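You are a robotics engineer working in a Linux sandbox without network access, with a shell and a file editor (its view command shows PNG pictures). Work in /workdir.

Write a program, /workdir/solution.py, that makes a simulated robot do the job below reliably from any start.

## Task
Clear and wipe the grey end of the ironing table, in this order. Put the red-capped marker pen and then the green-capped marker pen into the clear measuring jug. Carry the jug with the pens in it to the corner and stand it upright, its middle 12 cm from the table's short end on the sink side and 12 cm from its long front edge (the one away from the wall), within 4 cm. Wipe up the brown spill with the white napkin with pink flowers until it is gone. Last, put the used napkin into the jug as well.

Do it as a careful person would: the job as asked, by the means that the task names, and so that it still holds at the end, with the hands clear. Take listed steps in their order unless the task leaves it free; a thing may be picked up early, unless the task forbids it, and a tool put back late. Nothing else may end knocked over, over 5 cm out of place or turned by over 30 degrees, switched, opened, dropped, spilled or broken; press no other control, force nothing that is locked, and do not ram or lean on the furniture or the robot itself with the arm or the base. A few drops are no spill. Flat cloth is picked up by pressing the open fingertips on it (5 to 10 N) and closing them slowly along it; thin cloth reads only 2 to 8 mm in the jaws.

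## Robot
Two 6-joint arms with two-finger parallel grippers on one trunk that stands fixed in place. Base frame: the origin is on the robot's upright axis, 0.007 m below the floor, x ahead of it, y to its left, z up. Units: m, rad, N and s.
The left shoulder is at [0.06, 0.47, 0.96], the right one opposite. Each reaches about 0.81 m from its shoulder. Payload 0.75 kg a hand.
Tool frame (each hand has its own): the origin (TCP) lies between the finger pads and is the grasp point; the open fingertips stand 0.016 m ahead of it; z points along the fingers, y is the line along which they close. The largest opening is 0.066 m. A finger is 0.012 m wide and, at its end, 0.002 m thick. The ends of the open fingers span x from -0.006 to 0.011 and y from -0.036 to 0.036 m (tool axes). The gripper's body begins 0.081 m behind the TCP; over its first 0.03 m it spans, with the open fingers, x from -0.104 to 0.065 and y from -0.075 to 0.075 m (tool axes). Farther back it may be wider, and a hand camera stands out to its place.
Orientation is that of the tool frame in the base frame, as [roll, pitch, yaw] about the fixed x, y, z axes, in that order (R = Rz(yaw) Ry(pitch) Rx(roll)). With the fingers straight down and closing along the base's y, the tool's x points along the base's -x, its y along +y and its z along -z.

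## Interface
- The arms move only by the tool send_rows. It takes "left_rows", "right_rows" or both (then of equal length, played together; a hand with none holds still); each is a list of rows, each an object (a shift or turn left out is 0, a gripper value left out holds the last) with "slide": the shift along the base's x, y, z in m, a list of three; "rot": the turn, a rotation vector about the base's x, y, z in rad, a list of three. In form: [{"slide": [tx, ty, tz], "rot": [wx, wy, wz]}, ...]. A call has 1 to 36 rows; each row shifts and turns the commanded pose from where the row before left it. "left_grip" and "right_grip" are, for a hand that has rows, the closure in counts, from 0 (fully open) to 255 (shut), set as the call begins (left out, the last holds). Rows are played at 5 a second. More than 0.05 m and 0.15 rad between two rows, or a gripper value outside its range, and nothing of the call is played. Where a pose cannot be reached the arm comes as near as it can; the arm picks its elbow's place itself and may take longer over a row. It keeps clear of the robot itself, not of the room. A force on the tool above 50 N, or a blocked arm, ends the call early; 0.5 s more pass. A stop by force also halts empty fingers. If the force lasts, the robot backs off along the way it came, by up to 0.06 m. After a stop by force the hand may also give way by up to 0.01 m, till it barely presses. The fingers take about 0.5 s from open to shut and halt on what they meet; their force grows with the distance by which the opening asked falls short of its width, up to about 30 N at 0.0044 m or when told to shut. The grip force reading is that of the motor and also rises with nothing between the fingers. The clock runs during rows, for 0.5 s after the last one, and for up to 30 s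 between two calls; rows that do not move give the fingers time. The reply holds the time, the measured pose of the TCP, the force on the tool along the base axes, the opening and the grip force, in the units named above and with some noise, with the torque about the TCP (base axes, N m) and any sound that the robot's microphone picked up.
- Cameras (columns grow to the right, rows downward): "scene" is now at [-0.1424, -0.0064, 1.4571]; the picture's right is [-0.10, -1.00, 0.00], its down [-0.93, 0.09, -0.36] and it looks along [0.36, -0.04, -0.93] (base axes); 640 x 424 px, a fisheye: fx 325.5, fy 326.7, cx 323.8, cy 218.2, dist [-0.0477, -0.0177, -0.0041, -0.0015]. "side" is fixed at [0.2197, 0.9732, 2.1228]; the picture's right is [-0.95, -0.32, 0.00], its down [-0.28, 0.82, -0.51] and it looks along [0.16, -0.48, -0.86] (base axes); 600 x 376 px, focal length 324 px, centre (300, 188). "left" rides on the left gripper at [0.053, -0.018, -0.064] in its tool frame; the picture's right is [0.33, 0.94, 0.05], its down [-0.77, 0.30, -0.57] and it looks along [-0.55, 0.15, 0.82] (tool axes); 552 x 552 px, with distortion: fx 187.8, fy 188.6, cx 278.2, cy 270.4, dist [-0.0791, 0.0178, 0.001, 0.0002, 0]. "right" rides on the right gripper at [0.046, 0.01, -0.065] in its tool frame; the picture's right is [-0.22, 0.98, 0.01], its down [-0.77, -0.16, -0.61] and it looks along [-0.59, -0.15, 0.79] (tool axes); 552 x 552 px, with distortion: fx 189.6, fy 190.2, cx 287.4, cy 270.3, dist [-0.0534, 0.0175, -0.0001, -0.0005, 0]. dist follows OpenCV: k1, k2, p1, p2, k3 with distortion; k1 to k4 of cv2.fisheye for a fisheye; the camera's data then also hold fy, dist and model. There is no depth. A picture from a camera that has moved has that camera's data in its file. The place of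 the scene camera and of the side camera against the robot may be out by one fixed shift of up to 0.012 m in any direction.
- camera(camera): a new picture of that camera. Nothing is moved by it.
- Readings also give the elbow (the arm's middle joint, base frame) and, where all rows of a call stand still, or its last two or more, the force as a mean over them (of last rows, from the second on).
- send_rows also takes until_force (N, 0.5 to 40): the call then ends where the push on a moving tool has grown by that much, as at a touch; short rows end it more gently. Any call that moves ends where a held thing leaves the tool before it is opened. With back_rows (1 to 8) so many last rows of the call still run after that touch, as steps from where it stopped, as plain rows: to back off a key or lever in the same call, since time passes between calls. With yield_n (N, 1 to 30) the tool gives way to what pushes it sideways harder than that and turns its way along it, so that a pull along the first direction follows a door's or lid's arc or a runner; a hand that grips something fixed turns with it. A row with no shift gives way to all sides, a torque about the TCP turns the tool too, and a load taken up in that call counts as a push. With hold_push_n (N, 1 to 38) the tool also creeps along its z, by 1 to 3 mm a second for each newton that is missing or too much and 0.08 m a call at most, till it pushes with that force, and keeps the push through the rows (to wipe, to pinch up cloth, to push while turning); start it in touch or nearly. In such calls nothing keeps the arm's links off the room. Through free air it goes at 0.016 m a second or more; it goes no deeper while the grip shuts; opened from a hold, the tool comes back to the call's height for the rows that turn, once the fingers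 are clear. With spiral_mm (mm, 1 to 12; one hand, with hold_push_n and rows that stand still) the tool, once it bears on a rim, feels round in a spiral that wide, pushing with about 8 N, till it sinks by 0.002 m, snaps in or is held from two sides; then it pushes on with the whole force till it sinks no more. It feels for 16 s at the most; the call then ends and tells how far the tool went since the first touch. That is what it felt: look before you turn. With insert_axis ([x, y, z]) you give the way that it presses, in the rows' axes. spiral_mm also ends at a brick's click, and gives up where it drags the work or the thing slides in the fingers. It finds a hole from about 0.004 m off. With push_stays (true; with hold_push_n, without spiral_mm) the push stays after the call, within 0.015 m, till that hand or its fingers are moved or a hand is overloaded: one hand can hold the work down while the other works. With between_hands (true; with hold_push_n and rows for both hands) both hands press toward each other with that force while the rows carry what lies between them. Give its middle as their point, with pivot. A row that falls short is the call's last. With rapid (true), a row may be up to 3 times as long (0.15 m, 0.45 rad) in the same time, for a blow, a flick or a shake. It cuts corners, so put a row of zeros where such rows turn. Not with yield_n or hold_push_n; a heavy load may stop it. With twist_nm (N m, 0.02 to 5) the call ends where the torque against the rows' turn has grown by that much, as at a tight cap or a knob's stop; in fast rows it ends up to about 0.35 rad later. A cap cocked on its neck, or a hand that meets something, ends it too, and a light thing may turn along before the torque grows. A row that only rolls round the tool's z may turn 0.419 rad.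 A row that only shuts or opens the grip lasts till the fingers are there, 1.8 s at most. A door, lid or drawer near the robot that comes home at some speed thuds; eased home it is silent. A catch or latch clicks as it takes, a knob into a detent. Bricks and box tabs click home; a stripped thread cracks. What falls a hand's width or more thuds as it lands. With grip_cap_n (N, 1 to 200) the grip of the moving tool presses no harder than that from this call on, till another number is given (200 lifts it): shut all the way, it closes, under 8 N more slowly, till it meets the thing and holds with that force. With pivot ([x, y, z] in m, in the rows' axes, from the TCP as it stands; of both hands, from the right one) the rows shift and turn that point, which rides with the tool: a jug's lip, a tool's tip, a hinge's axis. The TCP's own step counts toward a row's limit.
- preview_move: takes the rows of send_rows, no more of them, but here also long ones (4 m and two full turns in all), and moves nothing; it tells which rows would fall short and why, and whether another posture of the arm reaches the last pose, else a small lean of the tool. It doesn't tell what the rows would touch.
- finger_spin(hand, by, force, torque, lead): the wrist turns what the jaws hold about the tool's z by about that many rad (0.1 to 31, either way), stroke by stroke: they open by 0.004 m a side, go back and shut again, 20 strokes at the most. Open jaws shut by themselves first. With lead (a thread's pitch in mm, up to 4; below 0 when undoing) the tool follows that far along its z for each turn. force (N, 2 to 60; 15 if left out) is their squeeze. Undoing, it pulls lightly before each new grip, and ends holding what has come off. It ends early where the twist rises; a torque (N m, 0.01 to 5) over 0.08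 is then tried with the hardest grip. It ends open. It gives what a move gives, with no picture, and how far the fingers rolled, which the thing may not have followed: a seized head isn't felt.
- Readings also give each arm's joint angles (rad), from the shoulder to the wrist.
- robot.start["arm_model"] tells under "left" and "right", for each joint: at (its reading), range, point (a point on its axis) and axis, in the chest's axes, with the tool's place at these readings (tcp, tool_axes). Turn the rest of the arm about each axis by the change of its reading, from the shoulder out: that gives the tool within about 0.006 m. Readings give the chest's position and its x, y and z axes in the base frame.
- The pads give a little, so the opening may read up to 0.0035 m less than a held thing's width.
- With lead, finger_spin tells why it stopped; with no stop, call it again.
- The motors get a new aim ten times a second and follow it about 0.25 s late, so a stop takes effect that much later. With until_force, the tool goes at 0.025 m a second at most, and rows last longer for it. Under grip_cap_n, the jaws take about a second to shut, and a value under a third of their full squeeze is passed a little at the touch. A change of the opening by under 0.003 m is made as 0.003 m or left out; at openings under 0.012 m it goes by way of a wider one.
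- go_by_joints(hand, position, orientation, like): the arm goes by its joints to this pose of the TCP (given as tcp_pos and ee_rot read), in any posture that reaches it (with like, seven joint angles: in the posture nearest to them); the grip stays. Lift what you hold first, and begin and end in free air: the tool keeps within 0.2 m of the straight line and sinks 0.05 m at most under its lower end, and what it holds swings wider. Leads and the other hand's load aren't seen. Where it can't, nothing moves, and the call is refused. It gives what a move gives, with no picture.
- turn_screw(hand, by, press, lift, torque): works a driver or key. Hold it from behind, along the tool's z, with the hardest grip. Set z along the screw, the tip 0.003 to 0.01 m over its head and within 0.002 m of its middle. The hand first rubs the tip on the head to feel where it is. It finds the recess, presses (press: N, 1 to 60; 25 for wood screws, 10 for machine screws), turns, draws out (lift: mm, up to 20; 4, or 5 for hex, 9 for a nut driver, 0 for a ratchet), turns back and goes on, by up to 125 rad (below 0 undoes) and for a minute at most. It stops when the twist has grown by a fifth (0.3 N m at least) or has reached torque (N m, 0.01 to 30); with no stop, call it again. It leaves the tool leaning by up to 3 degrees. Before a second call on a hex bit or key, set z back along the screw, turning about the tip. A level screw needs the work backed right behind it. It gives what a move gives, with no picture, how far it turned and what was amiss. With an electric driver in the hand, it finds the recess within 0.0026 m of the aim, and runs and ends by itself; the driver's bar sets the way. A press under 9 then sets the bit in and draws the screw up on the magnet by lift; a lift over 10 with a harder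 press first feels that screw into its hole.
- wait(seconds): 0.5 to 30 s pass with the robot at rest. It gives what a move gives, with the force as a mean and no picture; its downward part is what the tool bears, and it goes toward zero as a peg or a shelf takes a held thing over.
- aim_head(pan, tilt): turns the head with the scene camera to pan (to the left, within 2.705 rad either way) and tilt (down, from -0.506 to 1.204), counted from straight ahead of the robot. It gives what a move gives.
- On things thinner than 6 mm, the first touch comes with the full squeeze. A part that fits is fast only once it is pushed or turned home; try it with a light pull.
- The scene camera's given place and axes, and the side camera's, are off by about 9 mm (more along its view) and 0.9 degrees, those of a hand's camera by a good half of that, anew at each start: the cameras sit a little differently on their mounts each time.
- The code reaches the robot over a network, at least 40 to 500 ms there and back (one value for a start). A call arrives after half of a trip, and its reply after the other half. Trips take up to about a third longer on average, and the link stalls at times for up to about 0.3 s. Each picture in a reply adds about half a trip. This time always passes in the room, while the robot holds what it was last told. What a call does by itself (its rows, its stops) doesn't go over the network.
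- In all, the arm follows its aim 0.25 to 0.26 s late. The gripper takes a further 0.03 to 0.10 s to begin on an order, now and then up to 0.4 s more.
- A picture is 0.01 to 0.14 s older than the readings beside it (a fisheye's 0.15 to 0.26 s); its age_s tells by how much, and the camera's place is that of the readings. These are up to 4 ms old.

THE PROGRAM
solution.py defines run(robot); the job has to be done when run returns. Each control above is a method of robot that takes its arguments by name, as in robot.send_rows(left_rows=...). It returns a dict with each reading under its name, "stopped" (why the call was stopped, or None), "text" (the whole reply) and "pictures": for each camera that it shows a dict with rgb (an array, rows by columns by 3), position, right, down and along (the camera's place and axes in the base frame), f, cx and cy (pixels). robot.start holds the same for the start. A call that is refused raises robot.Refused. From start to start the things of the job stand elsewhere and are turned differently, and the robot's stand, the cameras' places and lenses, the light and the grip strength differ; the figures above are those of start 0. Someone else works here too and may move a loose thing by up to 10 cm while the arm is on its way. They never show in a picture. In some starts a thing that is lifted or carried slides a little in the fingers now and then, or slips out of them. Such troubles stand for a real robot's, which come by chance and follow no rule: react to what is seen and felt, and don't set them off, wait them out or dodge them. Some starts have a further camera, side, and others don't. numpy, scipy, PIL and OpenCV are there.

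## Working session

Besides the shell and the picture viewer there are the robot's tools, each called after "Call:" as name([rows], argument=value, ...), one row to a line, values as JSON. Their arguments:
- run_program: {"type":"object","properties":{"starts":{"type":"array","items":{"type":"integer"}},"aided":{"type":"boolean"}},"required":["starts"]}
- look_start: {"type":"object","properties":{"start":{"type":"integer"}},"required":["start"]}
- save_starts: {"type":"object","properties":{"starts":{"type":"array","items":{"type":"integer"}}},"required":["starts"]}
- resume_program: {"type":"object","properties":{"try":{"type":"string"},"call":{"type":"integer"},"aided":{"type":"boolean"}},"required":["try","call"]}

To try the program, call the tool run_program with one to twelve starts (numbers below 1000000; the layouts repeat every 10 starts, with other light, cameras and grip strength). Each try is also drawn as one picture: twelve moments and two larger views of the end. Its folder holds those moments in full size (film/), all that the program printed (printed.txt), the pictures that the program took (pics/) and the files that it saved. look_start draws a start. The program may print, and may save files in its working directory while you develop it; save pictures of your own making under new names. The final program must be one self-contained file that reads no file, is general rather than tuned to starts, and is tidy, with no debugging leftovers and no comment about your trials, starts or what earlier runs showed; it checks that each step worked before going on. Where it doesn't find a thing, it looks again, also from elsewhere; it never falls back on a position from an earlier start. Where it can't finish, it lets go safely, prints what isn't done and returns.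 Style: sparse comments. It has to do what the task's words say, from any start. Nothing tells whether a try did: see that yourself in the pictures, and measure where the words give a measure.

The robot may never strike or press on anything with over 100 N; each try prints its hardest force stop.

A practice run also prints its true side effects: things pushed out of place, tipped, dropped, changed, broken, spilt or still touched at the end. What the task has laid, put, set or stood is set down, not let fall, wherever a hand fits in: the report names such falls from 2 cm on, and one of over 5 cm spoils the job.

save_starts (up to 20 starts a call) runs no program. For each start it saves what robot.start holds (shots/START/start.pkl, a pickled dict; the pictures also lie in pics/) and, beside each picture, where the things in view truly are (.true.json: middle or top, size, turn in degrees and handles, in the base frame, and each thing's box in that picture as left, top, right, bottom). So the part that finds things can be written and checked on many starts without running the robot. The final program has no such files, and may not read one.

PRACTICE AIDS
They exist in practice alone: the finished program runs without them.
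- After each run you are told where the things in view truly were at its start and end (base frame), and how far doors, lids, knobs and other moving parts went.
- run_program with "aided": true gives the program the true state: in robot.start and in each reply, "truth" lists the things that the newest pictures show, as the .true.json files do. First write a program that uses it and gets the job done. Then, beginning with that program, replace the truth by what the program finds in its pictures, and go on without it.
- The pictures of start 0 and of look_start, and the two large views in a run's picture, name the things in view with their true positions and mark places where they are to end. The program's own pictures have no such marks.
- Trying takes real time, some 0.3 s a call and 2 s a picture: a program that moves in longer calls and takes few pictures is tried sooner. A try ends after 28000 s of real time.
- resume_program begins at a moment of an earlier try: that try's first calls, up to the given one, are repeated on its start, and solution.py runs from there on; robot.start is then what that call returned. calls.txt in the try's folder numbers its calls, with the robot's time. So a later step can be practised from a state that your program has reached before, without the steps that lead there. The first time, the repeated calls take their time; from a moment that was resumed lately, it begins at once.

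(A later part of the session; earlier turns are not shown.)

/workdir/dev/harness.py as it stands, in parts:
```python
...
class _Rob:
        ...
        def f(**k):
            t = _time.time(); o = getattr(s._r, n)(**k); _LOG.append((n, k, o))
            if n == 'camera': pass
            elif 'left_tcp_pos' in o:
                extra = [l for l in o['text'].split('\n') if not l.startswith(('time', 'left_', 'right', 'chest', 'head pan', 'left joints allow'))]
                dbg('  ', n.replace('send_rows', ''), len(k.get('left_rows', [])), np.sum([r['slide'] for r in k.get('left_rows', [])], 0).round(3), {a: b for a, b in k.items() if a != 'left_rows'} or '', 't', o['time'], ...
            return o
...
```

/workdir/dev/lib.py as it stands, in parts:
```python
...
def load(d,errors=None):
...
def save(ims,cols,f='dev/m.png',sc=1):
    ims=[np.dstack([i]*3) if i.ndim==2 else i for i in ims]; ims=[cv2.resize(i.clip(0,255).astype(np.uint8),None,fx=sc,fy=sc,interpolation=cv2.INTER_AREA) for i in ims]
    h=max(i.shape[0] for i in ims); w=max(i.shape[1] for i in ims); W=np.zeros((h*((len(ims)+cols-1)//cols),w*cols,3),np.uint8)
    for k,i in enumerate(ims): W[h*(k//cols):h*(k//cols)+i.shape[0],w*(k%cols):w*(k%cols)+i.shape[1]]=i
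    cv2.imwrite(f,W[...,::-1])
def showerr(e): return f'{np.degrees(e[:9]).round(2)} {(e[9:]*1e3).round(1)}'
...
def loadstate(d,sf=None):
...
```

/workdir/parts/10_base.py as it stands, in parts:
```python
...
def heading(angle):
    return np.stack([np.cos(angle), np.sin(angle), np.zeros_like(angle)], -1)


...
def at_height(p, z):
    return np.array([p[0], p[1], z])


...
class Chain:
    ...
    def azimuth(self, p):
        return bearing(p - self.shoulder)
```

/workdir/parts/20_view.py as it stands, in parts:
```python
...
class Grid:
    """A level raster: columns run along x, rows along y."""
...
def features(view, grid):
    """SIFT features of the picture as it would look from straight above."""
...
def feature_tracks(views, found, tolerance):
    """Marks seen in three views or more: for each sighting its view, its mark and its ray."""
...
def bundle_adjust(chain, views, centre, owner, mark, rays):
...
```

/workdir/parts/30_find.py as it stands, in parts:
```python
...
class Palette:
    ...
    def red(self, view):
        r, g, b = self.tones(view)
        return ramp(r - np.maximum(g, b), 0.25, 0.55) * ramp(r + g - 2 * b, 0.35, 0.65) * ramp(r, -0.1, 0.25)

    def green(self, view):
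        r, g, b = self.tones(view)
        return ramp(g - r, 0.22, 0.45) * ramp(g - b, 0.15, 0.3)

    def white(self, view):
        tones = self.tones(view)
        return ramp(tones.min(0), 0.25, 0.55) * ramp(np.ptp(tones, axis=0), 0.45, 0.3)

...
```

Call:
run_program(starts=[20,21,22,23,24,25,26,27,28,29])

```text
start 20: the program ran to its end; ended at 442 s after 243 calls; force stops 0; side effects: none; picture: runs/016_start20/film.png
truly, at the start (base frame, m): marker pen middle [0.552, 0.609, 0.763], turned 153.0 degrees; measuring jug middle [0.417, 0.865, 0.821], turned -51.0 degrees; marker pen middle [0.605, 0.69, 0.763], turned 152.0 degrees; grey table corner top [0.457, 0.706, 0.755], turned -51.0 degrees; flowered napkin middle [0.754, 0.829, 0.755], its own corners [[0.557, 0.841, 0.755], [0.727, 0.646, 0.756], [0.932, 0.814, 0.755], [0.762, 1.009, 0.755]], 100% lying open; lint roller middle [0.61, -0.519, 0.857], turned -31.0 degrees; grimy old sponge middle [0.634, -0.671, 0.847]; small brass cash box key middle [0.414, -0.825, 0.861], turned -51.0 degrees; cash box lock middle [0.43, -0.84, 0.86], turned to -0.0 degrees (shut 0.0, open 90.0)
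truly, at the end (base frame, m): marker pen middle [0.521, 0.596, 0.81], turned -5.0 degrees; measuring jug middle [0.527, 0.598, 0.821], turned -58.0 degrees; marker pen middle [0.522, 0.618, 0.807], turned 131.0 degrees; grey table corner top [0.457, 0.706, 0.755], turned -51.0 degrees; flowered napkin middle [0.516, 0.609, 0.838], its own corners [[0.528, 0.638, 0.832], [0.471, 0.619, 0.858], [0.539, 0.58, 0.863], [0.534, 0.654, 0.827]], 13% lying open; lint roller middle [0.61, -0.519, 0.857], turned -31.0 degrees; grimy old sponge middle [0.634, -0.671, 0.847]; folded teal batik headscarf middle [0.624, 1.065, 0.866], its own corners [[0.471, 1.072, 0.866], [0.475, 1.068, 0.868], [0.478, 1.07, 0.87], [0.481, 1.076, 0.87]], 27% lying open; folded brown cloth middle [0.617, 1.07, 0.859], its own corners [[0.45, 1.074, 0.86], [0.456, 1.071, 0.861], [0.459, 1.073, 0.863], [0.461, 1.08, 0.864]], 27% lying open; small brass cash box key middle [0.414, -0.825, 0.861], turned -51.0 degrees; folded blue jersey middle [0.584, 1.078, 0.837]; cash box lock middle [0.43, -0.84, 0.86], turned to -0.0 degrees (shut 0.0, open 90.0); folded white shirt middle [0.587, 1.085, 0.799]; folded beige trousers middle [0.59, 1.072, 0.768]
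truly, parts that move: cash box lock turns from 0 (shut) to 90 (open) degrees: -0 at the start, -0 to -0 on the way, -0 at the end; left brass key turns from -60 (shut) to 60 (open) degrees: -60 at the start, -60 to -60 on the way, -60 at the end; right brass key turns from -60 (shut) to 60 (open) degrees: -60 at the start, -60 to -60 on the way, -60 at the end

start 21: the program ran to its end; ended at 313 s after 180 calls; force stops 0; side effects: none; picture: runs/016_start21/film.png
truly, at the start (base frame, m): marker pen middle [0.442, 0.667, 0.755], turned 142.0 degrees; measuring jug middle [0.235, 0.878, 0.818], turned -52.0 degrees; marker pen middle [0.446, 0.752, 0.755], turned -11.0 degrees; grey table corner top [0.291, 0.736, 0.746], turned -40.0 degrees; flowered napkin middle [0.557, 0.918, 0.747], its own corners [[0.36, 0.889, 0.747], [0.568, 0.732, 0.747], [0.735, 0.94, 0.747], [0.527, 1.096, 0.747]], 100% lying open; lint roller middle [0.694, -0.434, 0.848], turned -20.0 degrees; grimy old sponge middle [0.749, -0.579, 0.838]
truly, at the end (base frame, m): marker pen middle [0.353, 0.644, 0.806], turned -4.0 degrees; measuring jug middle [0.366, 0.646, 0.818], turned -55.0 degrees; marker pen middle [0.364, 0.66, 0.805], turned -49.0 degrees; grey table corner top [0.291, 0.736, 0.746], turned -40.0 degrees; flowered napkin middle [0.358, 0.661, 0.843], its own corners [[0.331, 0.616, 0.789], [0.411, 0.655, 0.891], [0.409, 0.666, 0.868], [0.388, 0.692, 0.775]], 16% lying open; lint roller middle [0.694, -0.434, 0.848], turned -20.0 degrees; folded teal batik headscarf middle [0.38, 1.122, 0.857], its own corners [[0.228, 1.097, 0.858], [0.233, 1.095, 0.86], [0.236, 1.097, 0.861], [0.237, 1.104, 0.862]], 27% lying open; folded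 brown cloth middle [0.372, 1.126, 0.851], its own corners [[0.208, 1.096, 0.851], [0.214, 1.093, 0.853], [0.217, 1.096, 0.855], [0.218, 1.103, 0.856]], 27% lying open; folded blue jersey middle [0.338, 1.127, 0.828]; grimy old sponge middle [0.749, -0.579, 0.838]; folded white shirt middle [0.34, 1.135, 0.79]; folded beige trousers middle [0.345, 1.123, 0.759]
truly, parts that move: right brass key turns from -60 (shut) to 60 (open) degrees: -60 at the start, -60 to -60 on the way, -60 at the end; left brass key turns from -60 (shut) to 60 (open) degrees: -60 at the start, -60 to -60 on the way, -60 at the end; spray nozzle turns from 0 (shut) to 90 (open) degrees: 90 at the start, 90 to 90 on the way, 90 at the end

start 22: the program ran to its end; ended at 379 s after 206 calls; force stops 0; side effects: none; picture: runs/016_start22/film.png
truly, at the start (base frame, m): marker pen middle [0.509, 0.711, 0.825], turned 164.0 degrees; measuring jug middle [0.288, 1.013, 0.897], turned -152.0 degrees; marker pen middle [0.562, 0.805, 0.825], turned 146.0 degrees; grey table corner top [0.376, 0.834, 0.815], turned -49.0 degrees; flowered napkin middle [0.694, 0.985, 0.816], its own corners [[0.477, 0.987, 0.816], [0.675, 0.783, 0.816], [0.89, 0.978, 0.816], [0.693, 1.182, 0.816]], 100% lying open; lint roller middle [0.61, -0.497, 0.928], turned -29.0 degrees; small brass cash box key middle [0.404, -0.832, 0.937], turned -49.0 degrees
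truly, at the end (base frame, m): marker pen middle [0.432, 0.733, 0.892], turned 93.0 degrees; measuring jug middle [0.422, 0.702, 0.897], turned -147.0 degrees; marker pen middle [0.448, 0.711, 0.881], turned 65.0 degrees; grey table corner top [0.376, 0.834, 0.815], turned -49.0 degrees; flowered napkin middle [0.429, 0.703, 0.883], its own corners [[0.401, 0.673, 0.823], [0.465, 0.667, 0.82], [0.487, 0.716, 0.846], [0.433, 0.712, 0.878]], 13% lying open; lint roller middle [0.61, -0.497, 0.928], turned -29.0 degrees; folded teal batik headscarf middle [0.539, 1.235, 0.936], its own corners [[0.371, 1.234, 0.937], [0.376, 1.23, 0.939], [0.379, 1.233, 0.941], [0.382, 1.239, 0.942]], 27% lying open; small brass cash box key middle [0.404, -0.832, 0.937], turned -49.0 degrees; folded brown cloth middle [0.531, 1.241, 0.929], its own corners [[0.348, 1.236, 0.93], [0.355, 1.232, 0.932], [0.358, 1.235, 0.934], [0.361, 1.242, 0.935]], 26% lying open; folded blue jersey middle [0.494, 1.248, 0.905]
truly, parts that move: left brass key turns from -60 (shut) to 60 (open) degrees: -60 at the start, -60 to -60 on the way, -60 at the end; right brass key turns from -60 (shut) to 60 (open) degrees: -60 at the start, -60 to -60 on the way, -60 at the end

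start 23: the program ran to its end; ended at 111 s after 54 calls; force stops 0; side effects: none; picture: runs/016_start23/film.png
truly, at the start (base frame, m): marker pen middle [0.5, 0.582, 0.837], turned 99.0 degrees; measuring jug middle [0.274, 0.881, 0.908], turned -171.0 degrees; marker pen middle [0.525, 0.664, 0.837], turned -49.0 degrees; grey table corner top [0.347, 0.719, 0.827], turned -50.0 degrees; flowered napkin middle [0.672, 0.864, 0.828], its own corners [[0.453, 0.872, 0.828], [0.648, 0.661, 0.828], [0.869, 0.853, 0.828], [0.675, 1.064, 0.828]], 100% lying open; lint roller middle [0.554, -0.629, 0.941], turned -30.0 degrees
truly, at the end (base frame, m): marker pen middle [0.501, 0.581, 0.837], turned 86.0 degrees; measuring jug middle [0.274, 0.881, 0.908], turned -171.0 degrees; marker pen middle [0.525, 0.664, 0.837], turned -49.0 degrees; grey table corner top [0.347, 0.719, 0.827], turned -50.0 degrees; flowered napkin middle [0.672, 0.864, 0.828], its own corners [[0.453, 0.872, 0.828], [0.648, 0.661, 0.828], [0.869, 0.853, 0.828], [0.675, 1.064, 0.828]], 100% lying open; lint roller middle [0.554, -0.629, 0.941], turned -30.0 degrees
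truly, parts that move: left brass key turns from -60 (shut) to 60 (open) degrees: -60 at the start, -60 to -60 on the way, -60 at the end; right brass key turns from -60 (shut) to 60 (open) degrees: -60 at the start, -60 to -60 on the way, -60 at the end
Stopped: no pose within reach leaves room for the hand. Not done: putting the red pen into the jug; putting the green pen into the jug; standing the jug at the corner; wiping up the spill; putting the napkin into the jug; confirming the jug's place and the clean table.

start 24: the program ran to its end; ended at 358 s after 176 calls; force stops 0; side effects: none; picture: runs/016_start24/film.png
truly, at the start (base frame, m): marker pen middle [0.454, 0.637, 0.772], turned -37.0 degrees; measuring jug middle [0.259, 0.897, 0.834], turned -44.0 degrees; marker pen middle [0.516, 0.707, 0.772], turned 127.0 degrees; grey table corner top [0.321, 0.743, 0.764], turned -44.0 degrees; flowered napkin middle [0.603, 0.905, 0.764], its own corners [[0.403, 0.892, 0.764], [0.6, 0.718, 0.765], [0.785, 0.914, 0.764], [0.587, 1.088, 0.764]], 100% lying open
truly, at the end (base frame, m): marker pen middle [0.377, 0.649, 0.819], turned 122.0 degrees; measuring jug middle [0.397, 0.639, 0.834], turned -47.0 degrees; marker pen middle [0.398, 0.629, 0.826], turned -146.0 degrees; grey table corner top [0.321, 0.743, 0.764], turned -44.0 degrees; flowered napkin middle [0.38, 0.651, 0.837], its own corners [[0.392, 0.655, 0.805], [0.363, 0.606, 0.841], [0.432, 0.657, 0.768], [0.364, 0.676, 0.786]], 12% lying open; folded teal batik headscarf middle [0.441, 1.126, 0.876], its own corners [[0.286, 1.112, 0.877], [0.291, 1.109, 0.879], [0.294, 1.111, 0.88], [0.296, 1.118, 0.881]], 27% lying open; folded brown cloth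 middle [0.433, 1.13, 0.87], its own corners [[0.265, 1.112, 0.87], [0.271, 1.109, 0.872], [0.274, 1.112, 0.874], [0.276, 1.119, 0.875]], 27% lying open; folded blue jersey middle [0.399, 1.134, 0.847]; folded white shirt middle [0.401, 1.141, 0.809]; folded beige trousers middle [0.406, 1.129, 0.777]
truly, parts that move: left brass key turns from -60 (shut) to 60 (open) degrees: -60 at the start, -60 to -60 on the way, -60 at the end; right brass key turns from -60 (shut) to 60 (open) degrees: -60 at the start, -60 to -60 on the way, -60 at the end

start 25: the program ran to its end; ended at 467 s after 247 calls; force stops 0; side effects: none; picture: runs/016_start25/film.png
truly, at the start (base frame, m): marker pen middle [0.485, 0.73, 0.762], turned -42.0 degrees; measuring jug middle [0.308, 0.941, 0.825], turned -42.0 degrees; marker pen middle [0.53, 0.806, 0.762], turned -158.0 degrees; grey table corner top [0.373, 0.792, 0.753], turned -42.0 degrees; flowered napkin middle [0.646, 0.963, 0.754], its own corners [[0.449, 0.942, 0.754], [0.65, 0.777, 0.754], [0.825, 0.977, 0.754], [0.624, 1.142, 0.754]], 100% lying open
truly, at the end (base frame, m): marker pen middle [0.428, 0.698, 0.811], turned 122.0 degrees; measuring jug middle [0.455, 0.69, 0.825], turned -42.0 degrees; marker pen middle [0.475, 0.71, 0.824], turned 11.0 degrees; grey table corner top [0.373, 0.792, 0.753], turned -42.0 degrees; flowered napkin middle [0.449, 0.703, 0.812], its own corners [[0.411, 0.673, 0.766], [0.458, 0.656, 0.767], [0.474, 0.718, 0.862], [0.481, 0.733, 0.809]], 11% lying open; folded teal batik headscarf middle [0.478, 1.174, 0.865], its own corners [[0.326, 1.155, 0.865], [0.331, 1.152, 0.867], [0.334, 1.155, 0.869], [0.336, 1.161, 0.869]], 27%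 lying open; folded brown cloth middle [0.471, 1.178, 0.858], its own corners [[0.305, 1.155, 0.859], [0.312, 1.152, 0.86], [0.314, 1.155, 0.862], [0.316, 1.162, 0.863]], 27% lying open; folded blue jersey middle [0.437, 1.181, 0.836]; folded white shirt middle [0.439, 1.188, 0.798]; folded beige trousers middle [0.444, 1.176, 0.767]
truly, parts that move: right brass key turns from -60 (shut) to 60 (open) degrees: -60 at the start, -60 to -60 on the way, -60 at the end; left brass key turns from -60 (shut) to 60 (open) degrees: -60 at the start, -60 to -60 on the way, -60 at the end

start 26: the program ran to its end; ended at 460 s after 287 calls; force stops 2, the hardest at 66 N; side effects: none; picture: runs/016_start26/film.png
truly, at the start (base frame, m): marker pen middle [0.558, 0.724, 0.746], turned -15.0 degrees; measuring jug middle [0.319, 0.93, 0.804], turned -142.0 degrees; marker pen middle [0.579, 0.787, 0.746], turned -39.0 degrees; grey table corner top [0.419, 0.783, 0.738], turned -39.0 degrees; flowered napkin middle [0.676, 0.964, 0.738], its own corners [[0.485, 0.933, 0.738], [0.69, 0.783, 0.739], [0.849, 0.988, 0.738], [0.645, 1.137, 0.738]], 100% lying open; small brass cash box key middle [0.7, -0.681, 0.845], turned -39.0 degrees
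truly, at the end (base frame, m): marker pen middle [0.514, 0.714, 0.797], turned -150.0 degrees; measuring jug middle [0.486, 0.694, 0.804], turned -147.0 degrees; marker pen middle [0.497, 0.695, 0.792], turned 154.0 degrees; grey table corner top [0.419, 0.783, 0.738], turned -39.0 degrees; flowered napkin middle [0.495, 0.698, 0.82], its own corners [[0.496, 0.728, 0.784], [0.491, 0.691, 0.75], [0.545, 0.696, 0.826], [0.519, 0.742, 0.804]], 14% lying open; folded teal batik headscarf middle [0.501, 1.161, 0.847], its own corners [[0.354, 1.134, 0.847], [0.359, 1.132, 0.849], [0.361, 1.134, 0.85], [0.363, 1.14, 0.851]], 27% lying open; folded brown cloth middle [0.493, 1.164, 0.84], its own corners [[0.334, 1.132, 0.841], [0.34, 1.13, 0.842], [0.342, 1.133, 0.844], [0.343, 1.14, 0.845]], 27% lying open; folded blue jersey middle [0.46, 1.165, 0.818]; right brass key middle [0.211, 1.049, 0.739], turned to -60.0 degrees (shut -60.0, open 60.0); small brass cash box key middle [0.7, -0.681, 0.845], turned -39.0 degrees; folded white shirt middle [0.462, 1.172, 0.781]; folded beige trousers middle [0.467, 1.16, 0.751]; left brass key middle [0.183, 1.06, 0.739], turned to -60.0 degrees (shut -60.0, open 60.0); bunch of keys middle [0.189, 1.083, 0.741], turned -89.0 degrees
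truly, parts that move: right brass key turns from -60 (shut) to 60 (open) degrees: -60 at the start, -60 to -60 on the way, -60 at the end; left brass key turns from -60 (shut) to 60 (open) degrees: -60 at the start, -60 to -60 on the way, -60 at the end

start 27: the program ran to its end; ended at 372 s after 182 calls; force stops 0; side effects: none; picture: runs/016_start27/film.png
truly, at the start (base frame, m): marker pen middle [0.477, 0.626, 0.739], turned -45.0 degrees; measuring jug middle [0.258, 0.898, 0.804], turned 133.0 degrees; marker pen middle [0.5, 0.732, 0.739], turned 157.0 degrees; grey table corner top [0.352, 0.73, 0.73], turned -43.0 degrees; flowered napkin middle [0.623, 0.89, 0.731], its own corners [[0.43, 0.875, 0.731], [0.622, 0.709, 0.731], [0.798, 0.9, 0.731], [0.606, 1.066, 0.731]], 100% lying open; lint roller middle [0.668, -0.436, 0.831], turned -23.0 degrees; grimy old sponge middle [0.712, -0.581, 0.821]; cash box lid middle [0.584, -0.822, 0.881], turned to -0.0 degrees (shut 0.0, open 105.0)
truly, at the end (base frame, m): marker pen middle [0.421, 0.666, 0.794], turned 166.0 degrees; measuring jug middle [0.409, 0.634, 0.804], turned -133.0 degrees; marker pen middle [0.428, 0.644, 0.788], turned 48.0 degrees; grey table corner top [0.352, 0.73, 0.73], turned -43.0 degrees; flowered napkin middle [0.42, 0.633, 0.81], its own corners [[0.447, 0.606, 0.742], [0.426, 0.613, 0.738], [0.441, 0.599, 0.782], [0.435, 0.669, 0.82]], 15% lying open; lint roller middle [0.668, -0.436, 0.831], turned -23.0 degrees; folded teal batik headscarf middle [0.464, 1.101, 0.839], its own corners [[0.315, 1.087, 0.84], [0.32, 1.084, 0.841], [0.323, 1.086, 0.843], [0.324, 1.092, 0.844]], 27% lying open; folded brown cloth middle [0.457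, 1.105, 0.833], its own corners [[0.295, 1.087, 0.833], [0.301, 1.084, 0.835], [0.304, 1.086, 0.837], [0.305, 1.093, 0.838]], 27% lying open; folded blue jersey middle [0.424, 1.109, 0.811]; grimy old sponge middle [0.712, -0.581, 0.821]; folded white shirt middle [0.426, 1.116, 0.774]; cash box lid middle [0.584, -0.822, 0.881], turned to -0.0 degrees (shut 0.0, open 105.0); folded beige trousers middle [0.431, 1.104, 0.743]; left brass key middle [0.182, 1.061, 0.732], turned to -60.0 degrees (shut -60.0, open 60.0); bunch of keys middle [0.157, 1.063, 0.734], turned 12.0 degrees
truly, parts that move: cash box lid turns from 0 (shut) to 105 (open) degrees: -0 at the start, -0 to -0 on the way, -0 at the end; left brass key turns from -60 (shut) to 60 (open) degrees: -60 at the start, -60 to -60 on the way, -60 at the end; right brass key turns from -60 (shut) to 60 (open) degrees: -60 at the start, -60 to -60 on the way, -60 at the end

start 28: the program ran to its end; ended at 78 s after 50 calls; force stops 0; side effects: none; picture: runs/016_start28/film.png
truly, at the start (base frame, m): marker pen middle [0.485, 0.602, 0.743], turned -58.0 degrees; measuring jug middle [0.288, 0.862, 0.803], turned -81.0 degrees; marker pen middle [0.531, 0.671, 0.743], turned -22.0 degrees; grey table corner top [0.353, 0.699, 0.734], turned -49.0 degrees; flowered napkin middle [0.641, 0.836, 0.735], its own corners [[0.445, 0.838, 0.735], [0.624, 0.653, 0.735], [0.818, 0.83, 0.735], [0.639, 1.014, 0.735]], 100% lying open; lint roller middle [0.567, -0.503, 0.834], turned -29.0 degrees; grimy old sponge middle [0.598, -0.653, 0.826]; small brass cash box key middle [0.382, -0.81, 0.843], turned -49.0 degrees; cash box lock middle [0.399, -0.825, 0.842], turned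 to -0.0 degrees (shut 0.0, open 90.0); sponge middle [0.689, -0.699, 0.826]; cash box lid middle [0.447, -0.884, 0.886], turned to -0.0 degrees (shut 0.0, open 105.0)
truly, at the end (base frame, m): marker pen middle [0.485, 0.602, 0.743], turned -58.0 degrees; measuring jug middle [0.288, 0.862, 0.803], turned -81.0 degrees; marker pen middle [0.531, 0.671, 0.743], turned -22.0 degrees; grey table corner top [0.353, 0.699, 0.734], turned -49.0 degrees; flowered napkin middle [0.641, 0.836, 0.735], its own corners [[0.445, 0.838, 0.735], [0.624, 0.653, 0.735], [0.818, 0.83, 0.735], [0.639, 1.014, 0.735]], 100% lying open; lint roller middle [0.567, -0.503, 0.834], turned -29.0 degrees; grimy old sponge middle [0.598, -0.653, 0.826]; small brass cash box key middle [0.382, -0.81, 0.843], turned -49.0 degrees; cash box lock middle [0.399, -0.825, 0.842], turned to -0.0 degrees (shut 0.0, open 90.0); sponge middle [0.689, -0.699, 0.826]; cash box lid middle [0.447, -0.884, 0.886], turned to -0.0 degrees (shut 0.0, open 105.0)
truly, parts that move: cash box lock turns from 0 (shut) to 90 (open) degrees: -0 at the start, -0 to -0 on the way, -0 at the end; cash box lid turns from 0 (shut) to 105 (open) degrees: -0 at the start, -0 to -0 on the way, -0 at the end; left brass key turns from -60 (shut) to 60 (open) degrees: -60 at the start, -60 to -60 on the way, -60 at the end; right brass key turns from -60 (shut) to 60 (open) degrees: -60 at the start, -60 to -60 on the way, -60 at the end
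Stopped: the table's corner was not found. Not done: looking the table over; putting the red pen into the jug; putting the green pen into the jug; standing the jug at the corner; wiping up the spill; putting the napkin into the jug; confirming the jug's place and the clean table.

start 29: the program ran to its end; ended at 353 s after 199 calls; force stops 0; side effects: none; picture: runs/016_start29/film.png
truly, at the start (base frame, m): marker pen middle [0.394, 0.719, 0.837], turned 164.0 degrees; measuring jug middle [0.205, 0.953, 0.907], turned -44.0 degrees; marker pen middle [0.466, 0.788, 0.837], turned -61.0 degrees; grey table corner top [0.274, 0.785, 0.828], turned -44.0 degrees; flowered napkin middle [0.582, 0.966, 0.828], its own corners [[0.362, 0.95, 0.828], [0.581, 0.76, 0.829], [0.781, 0.977, 0.828], [0.563, 1.166, 0.828]], 100% lying open; lint roller middle [0.631, -0.541, 0.939], turned -24.0 degrees
truly, at the end (base frame, m): marker pen middle [0.361, 0.676, 0.893], turned 125.0 degrees; measuring jug middle [0.363, 0.653, 0.907], turned -48.0 degrees; marker pen middle [0.365, 0.649, 0.895], turned 26.0 degrees; grey table corner top [0.274, 0.785, 0.828], turned -44.0 degrees; flowered napkin middle [0.336, 0.663, 0.907], its own corners [[0.347, 0.623, 0.833], [0.319, 0.626, 0.848], [0.406, 0.64, 0.948], [0.367, 0.673, 0.906]], 12% lying open; folded teal batik headscarf middle [0.403, 1.206, 0.95], its own corners [[0.233, 1.19, 0.951], [0.238, 1.187, 0.953], [0.242, 1.189, 0.955], [0.244, 1.196, 0.956]], 27% lying open; folded brown cloth middle [0.394, 1.211, 0.943], its own corners [[0.21, 1.19, 0.944], [0.217, 1.187, 0.946], [0.22, 1.189, 0.948], [0.222, 1.197, 0.949]], 26% lying open; folded blue jersey middle [0.357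, 1.215, 0.918]; lint roller middle [0.631, -0.541, 0.939], turned -24.0 degrees
truly, parts that move: right brass key turns from -60 (shut) to 60 (open) degrees: -60 at the start, -60 to -60 on the way, -60 at the end; left brass key turns from -60 (shut) to 60 (open) degrees: -60 at the start, -60 to -60 on the way, -60 at the end
```

```bash
cd /workdir && cat dev/log.py; python dev/log.py 016_start23 2>&1 | cut -c1-260 | tail -40; echo; python dev/log.py 016_start28 | cut -c1-260 | tail -20; ls dev
```

```text
"""log.py run [from to] [all]: compact event log"""
import sys,re
a,b=(int(sys.argv[2]),int(sys.argv[3])) if len(sys.argv)>3 else (27,9999); out=[]; last=None
for l in open(f'/workdir/runs/{sys.argv[1]}/dbg.txt'):
    m=re.match(r'\[(\d+)\]\s*(.*)',l)
    if not m: out.append(l.strip()); continue
    i,t=int(m[1]),m[2].replace('np.float64','').replace('np.float32','')
    if not a<=i<=b or t.startswith(('plan','STATE','NAP','clutter')): continue
    r=re.search(r' t (\S+) .* w (\S+) (\S+)\s*(.*)',t)
    if r and 'all' not in sys.argv:
        if r[4].strip(): t=f'!! w{r[2]} '+r[4][:110]
        elif "'left_grip': 255" in t: t=f'shut {r[2]}'
        else: continue
    j=re.match(r'jug \[(.*?)\] Jug\(foot=array\(\[(.*?), (.*?),.*yaw=\((.*?)\)\) (\S+) (\S+) (\S+)',t)
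    if j: t=f'jug q{max(map(float,j[1].split())):.2f} ({float(j[2]):.3f} {float(j[3]):.3f} {float(j[4]):.1f}) r{float(j[5]):.2f}'
    else: t=re.sub(r'(\.\d{3})\d+',r'\1',t)
    t=re.sub(r'\s+',' ',t).replace('STEP ','\nSTEP ')
    out.append((f'[{i}] ' if i!=last else '')+t); last=i
print('; '.join(out))
[30] pen red 0.628 [0.503 0.609 1.542 0.106 ]; pen green 0.936 [0.530 0.674 5.473 0.156]; pen grasp 1.0 0.022 0.7 0.0 0.0; [32] pen in place [(0.658), (1.0)]; [38] touch 1.265 5.815; [39] shut 0.017; [50] touch 1.155 7.155

[34] CAL 0 [0. 0. 0. 0. 0. 0. 0. 0. 0.] [0. 0. 0.] None; [50] CAL 0 [0. 0. 0. 0. 0. 0. 0. 0. 0.] [0. 0. 0.] None
a.png
a.txt
b.png
ba1.py
cam.py
design.py
e1.py
e2.py
e3.py
e4.py
ed.py
ends.py
explore1.py
explore2.py
fit1.py
fit2.py
fit3.py
harness.py
kin.py
lag.py
lag2.py
lag3.py
lib.py
log.py
m.png
mock.py
mont.py
shape.py
show.py
side0.png
side10.png
t1.py
t10.py
t11.py
t12.py
t13.py
t14.py
t2.py
t3.py
t4.py
t5.py
t6.py
t7.py
t8.py
t9.py
tips.py
truth.py
x_start0
```

View /workdir/runs/016_start23/film.png

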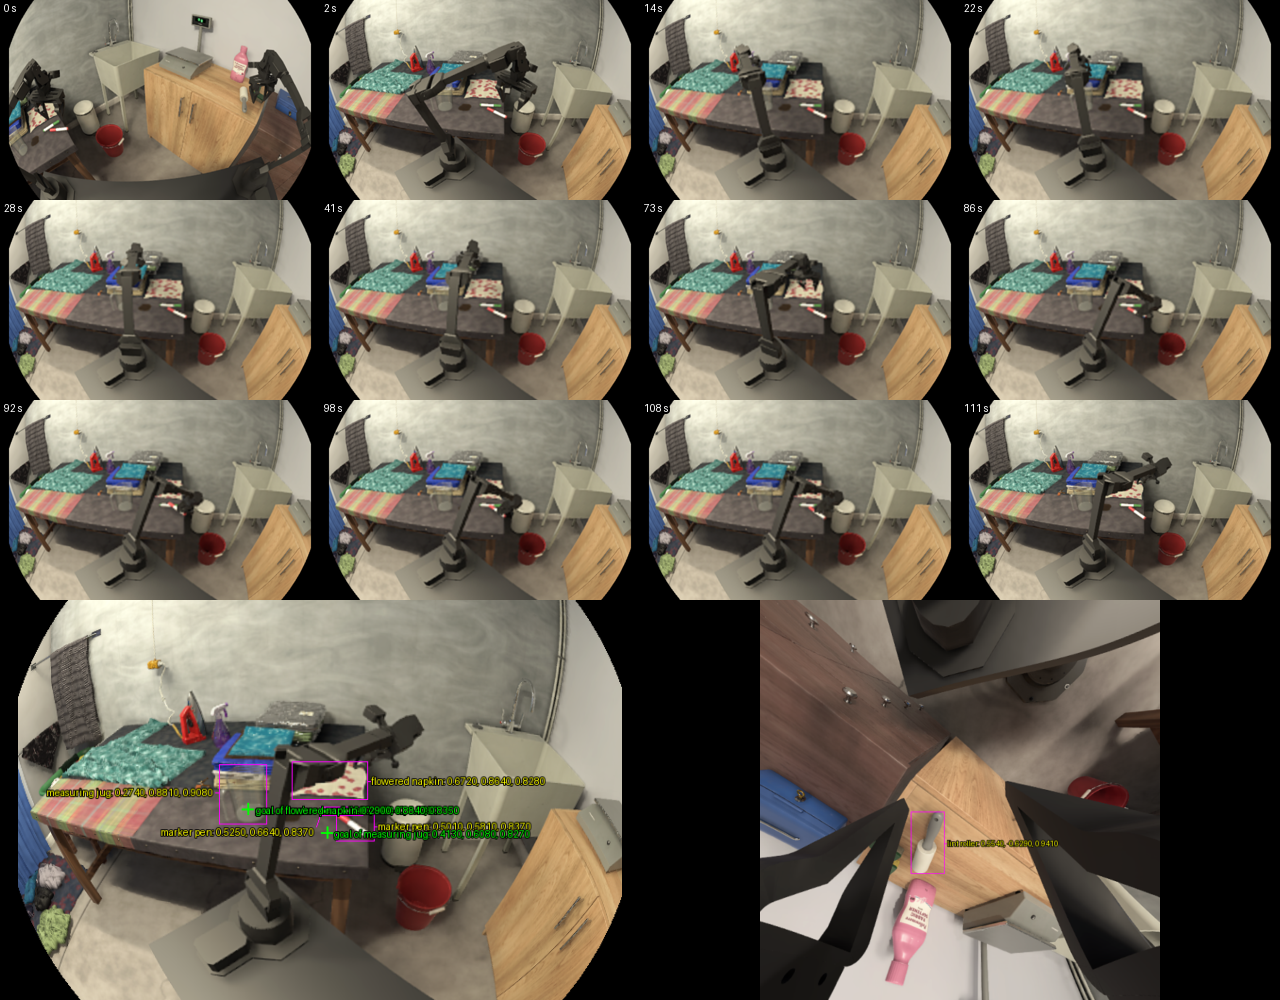

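```bash
cd /workdir && python dev/log.py 016_start23 0 28 | cut -c1-900; python dev/log.py 016_start28 0 60 | cut -c1-900; cat dev/lib.py dev/show.py; python dev/show.py 016_start23 27:33 3 552
```

```text
[0] 
STEP looking the table over; [2] napkin spot 0.248 0.062; [10] CAL 114 [ 0. 0.17 -0.25 -3.21 -1.48 -1.2 0.55 0.14 -0. ] [ 3.2 2. -0.5] 0.824; [26] CAL 712 [ 0. 0.23 -0.58 -3.5 -1.07 -1.11 0.82 0.42 0.06] [ 1.8 0.2 -5.7] 0.830; table score 0.373; table score 0.377; pen red 0.951 [0.504 0.590 1.729 0.164 ]; pen green 0.884 [0.536 0.669 5.402 0.135]; jug q0.85 (0.289 0.893 3.3) r0.85; napkin 0.173 0.760 0.079; spill [np.int64(1015)]; 
STEP putting the red pen into the jug
[0] 
STEP looking the table over; [2] napkin spot 0.170 0.010; [10] CAL 0 [0. 0. 0. 0. 0. 0. 0. 0. 0.] [0. 0. 0.] None; [26] CAL 0 [0. 0. 0. 0. 0. 0. 0. 0. 0.] [0. 0. 0.] None; [34] CAL 0 [0. 0. 0. 0. 0. 0. 0. 0. 0.] [0. 0. 0.] None; [50] CAL 0 [0. 0. 0. 0. 0. 0. 0. 0. 0.] [0. 0. 0.] None
import glob,pickle,json,sys,time,os
for _f in sorted(glob.glob('/workdir/parts/*.py')): exec(compile(open(_f).read(),_f,'exec'))
np.set_printoptions(precision=3,suppress=True,linewidth=200)
def dbg(*a): print(*a)
def load(d,errors=None):
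    log=pickle.load(open(d+'/log.pkl','rb')); ch=Chain(log[0][-1]); V=[]; S=[]
    if errors is not None: ch.errors=errors
    for i,e in enumerate(log):
        o=e[-1]
        if 'left_tcp_pos' in o: rp=(np.array(o['left_tcp_pos']),Rotation.from_euler('xyz',o['left_ee_rot']).as_matrix()); w=o['left_gripper_width']
        if i and 'left' in o['pictures']: V.append(HandView(o['pictures']['left'],ch,rp,w)); V[-1].i=i; V[-1].truth=o.get('truth')
        if i and 'scene' in o['pictures']: S.append(View(o['pictures']['scene'])); S[-1].i=i
    return log,ch,V,S
def truth(st):
    T={}
    for f in glob.glob(f'/workdir/shots/{st%10}/pics/*.true.json'):
        for t in json.load(open(f))['things']:
            t.pop('box',None)
            if t not in T.setdefault(t['name'],[]): T[t['name']].append(t)
    return T
def stno(d): return int(d.rstrip('/').split('start')[-1].split('_')[0])
def save(ims,cols,f='dev/m.png',sc=1):
    ims=[np.dstack([i]*3) if i.ndim==2 else i for i in ims]; ims=[cv2.resize(i.clip(0,255).astype(np.uint8),None,fx=sc,fy=sc,interpolation=cv2.INTER_AREA) for i in ims]
    h=max(i.shape[0] for i in ims); w=max(i.shape[1] for i in ims); W=np.zeros((h*((len(ims)+cols-1)//cols),w*cols,3),np.uint8)
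    for k,i in enumerate(ims): W[h*(k//cols):h*(k//cols)+i.shape[0],w*(k%cols):w*(k%cols)+i.shape[1]]=i
    cv2.imwrite(f,W[...,::-1])
def showerr(e): return f'{np.degrees(e[:9]).round(2)} {(e[9:]*1e3).round(1)}'
def loadcal(d,n=12):
    f=d+'/cal.pkl'
    if not os.path.exists(f):
        log,ch,V,S=load(d); T=truth(stno(d)); c=at_height(ch.shoulder+0.62*heading(ch.azimuth(np.array(T['flowered napkin'][0]['centre']))),T['grey table corner'][0]['top'][2])
        M=calibrate(ch,V[:n],c); pickle.dump((ch.errors,M,c),open(f,'wb'))
    e,M,c=pickle.load(open(f,'rb')); log,ch,V,S=load(d,e); z,M=level(ch,V,M,c); return log,ch,V,S,M,at_height(c,z)
D5=[f'runs/005_start{i}' for i in (10,1,2,3,4,5,6,7,8,9)]
def loadfound(d):
    e,lean,tb,grey,pens,jug,nap,sp=pickle.load(open(d+'/found.pkl','rb')); log,ch,V,S=load(d,e); ch.lean=lean
    for v in V: v.settle()
    return log,ch,V,S,tb,grey,pens,jug,nap,sp
def loadstate(d,sf=None):
    d='/workdir/runs/'+d; sf=sf or sorted(glob.glob(d+'/state*.pkl'),key=lambda f:int(f.split('state')[-1][:-4]))[-1]
    s,e,lean,aim,C,st=pickle.load(open(sf,'rb'))
    def un(v):
        if isinstance(v,dict): return {k:un(x) for k,x in v.items()}
        if isinstance(v,tuple) and len(v)==3 and isinstance(v[0],str) and v[0]=='@': return globals()[v[1]](**v[2])
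        return v
    import types; J=types.SimpleNamespace(**un(s)); J.chain=ch=Chain(st); ch.errors,ch.lean=e,lean; J.planner=Planner(ch,J.table,C); J.V={}; J.S={}
    J.log=log=pickle.load(open(d+'/log.pkl','rb'))
    for i,e in enumerate(log):
        o=e[-1]
        if 'left_tcp_pos' in o: rp=(np.array(o['left_tcp_pos']),Rotation.from_euler('xyz',o['left_ee_rot']).as_matrix()); w=o['left_gripper_width']
        if i and 'left' in o['pictures']: J.V[i]=HandView(o['pictures']['left'],ch,rp,w)
        if i and 'scene' in o['pictures']: J.S[i]=View(o['pictures']['scene'])
    return J
"""show.py run n [cols] [size]: last n pictures (or a:b), scene ones cropped to the table's end"""
import sys,glob,cv2,numpy as np
fs=[f for f in sorted(glob.glob(f'/workdir/runs/{sys.argv[1]}/pics/*.png')) if 'side' not in f]
a=sys.argv[2]; fs=eval(f'fs[{a}]') if ':' in a else [fs[int(i)] for i in a.split(',')] if ',' in a else fs[-int(a):]
cols=int(sys.argv[3]) if len(sys.argv)>3 else 4; n=int(sys.argv[4]) if len(sys.argv)>4 else 300; ims=[]
for f in fs:
    im=cv2.imread(f)
    if 'scene' in f: im=im[130:310,220:400]
    im=cv2.resize(im,(n,n),interpolation=cv2.INTER_AREA if len(im)>n else cv2.INTER_CUBIC); cv2.putText(im,f.split('/')[-1][:3],(2,12),0,.45,(0,255,255)); ims.append(im)
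ims+=[0*ims[0]]*(-len(ims)%cols); cv2.imwrite('/workdir/dev/m.png',np.vstack([np.hstack(ims[i:i+cols]) for i in range(0,len(ims),cols)]))Traceback (most recent call last):
  File "/workdir/dev/show.py", line 10, in <module>
    ims+=[0*ims[0]]*(-len(ims)%cols); cv2.imwrite('/workdir/dev/m.png',np.vstack([np.hstack(ims[i:i+cols]) for i in range(0,len(ims),cols)]))
            ~~~^^^
IndexError: list index out of range
```

View /workdir/runs/016_start28/film.png

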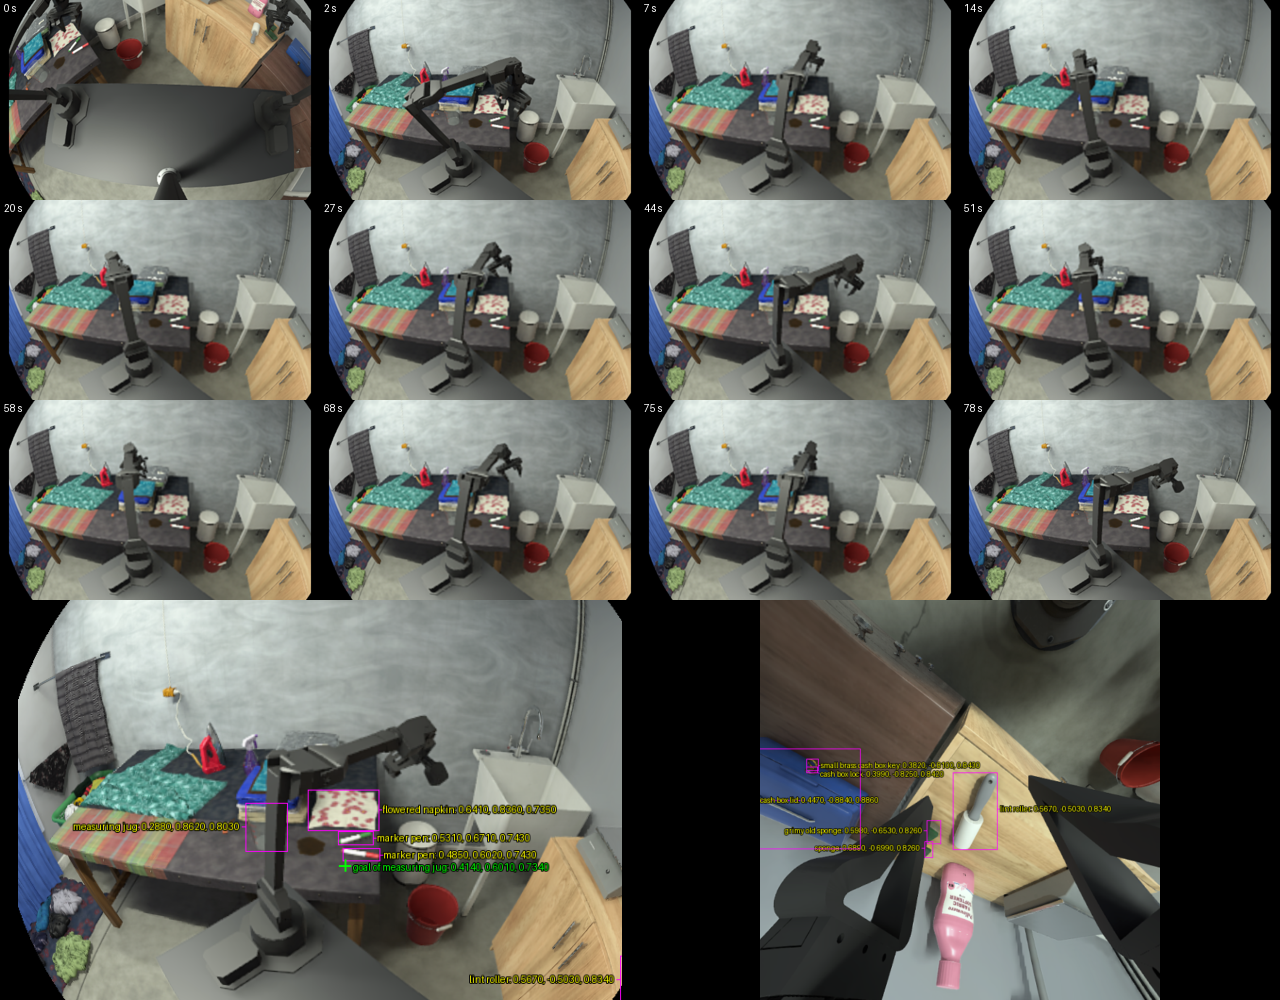

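```bash
cd /workdir && cat > dev/t15.py <<'E'
exec(open('/workdir/dev/lib.py').read())
J=loadstate('016_start23')
ims=[]
for i in (28,30,32):
    v=J.V[i]; ims.append(v.rgb)
for i in (28,30,32):
    v=J.V[i]; ims.append(255*np.dstack([J.palette.red(v),J.palette.green(v),J.palette.white(v)])+(v.free==0)[...,None]*50)
log,ch,V,S=load('runs/016_start28')
ims+=[v.rgb for v in V[:3]]
save(ims,3,sc=0.8)
print(np.exp(J.palette.grey)-10)
c=at_height(ch.shoulder+0.62*heading(ch.azimuth(np.array([0.641,0.836,0]))),ch.shoulder[2]-0.18)
grid = Grid(c, 0.55, 0.0015)
for n in (4,12):
    found=[features(v,grid) for v in V[:n]]; print([len(f.rays) for f in found])
    for tol in (0.25,0.03,0.01):
        o,m,r=feature_tracks(V[:n],found,tol); print(n,tol,len(m),m.max() if len(m) else 0, len(bundle_adjust(ch,V[:n],c,o,m,r)),showerr(ch.errors))
E
OMP_NUM_THREADS=1 python dev/t15.py
```

```text
[100.45   95.162  87.876]
[2, 2, 2, 2]
4 0.25 0 0 0 [0. 0. 0. 0. 0. 0. 0. 0. 0.] [0. 0. 0.]
4 0.03 0 0 0 [0. 0. 0. 0. 0. 0. 0. 0. 0.] [0. 0. 0.]
4 0.01 0 0 0 [0. 0. 0. 0. 0. 0. 0. 0. 0.] [0. 0. 0.]
[2, 2, 2, 2, 2, 2, 2, 2, 2, 2, 2, 2]
12 0.25 0 0 0 [0. 0. 0. 0. 0. 0. 0. 0. 0.] [0. 0. 0.]
12 0.03 0 0 0 [0. 0. 0. 0. 0. 0. 0. 0. 0.] [0. 0. 0.]
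12 0.01 0 0 0 [0. 0. 0. 0. 0. 0. 0. 0. 0.] [0. 0. 0.]
```

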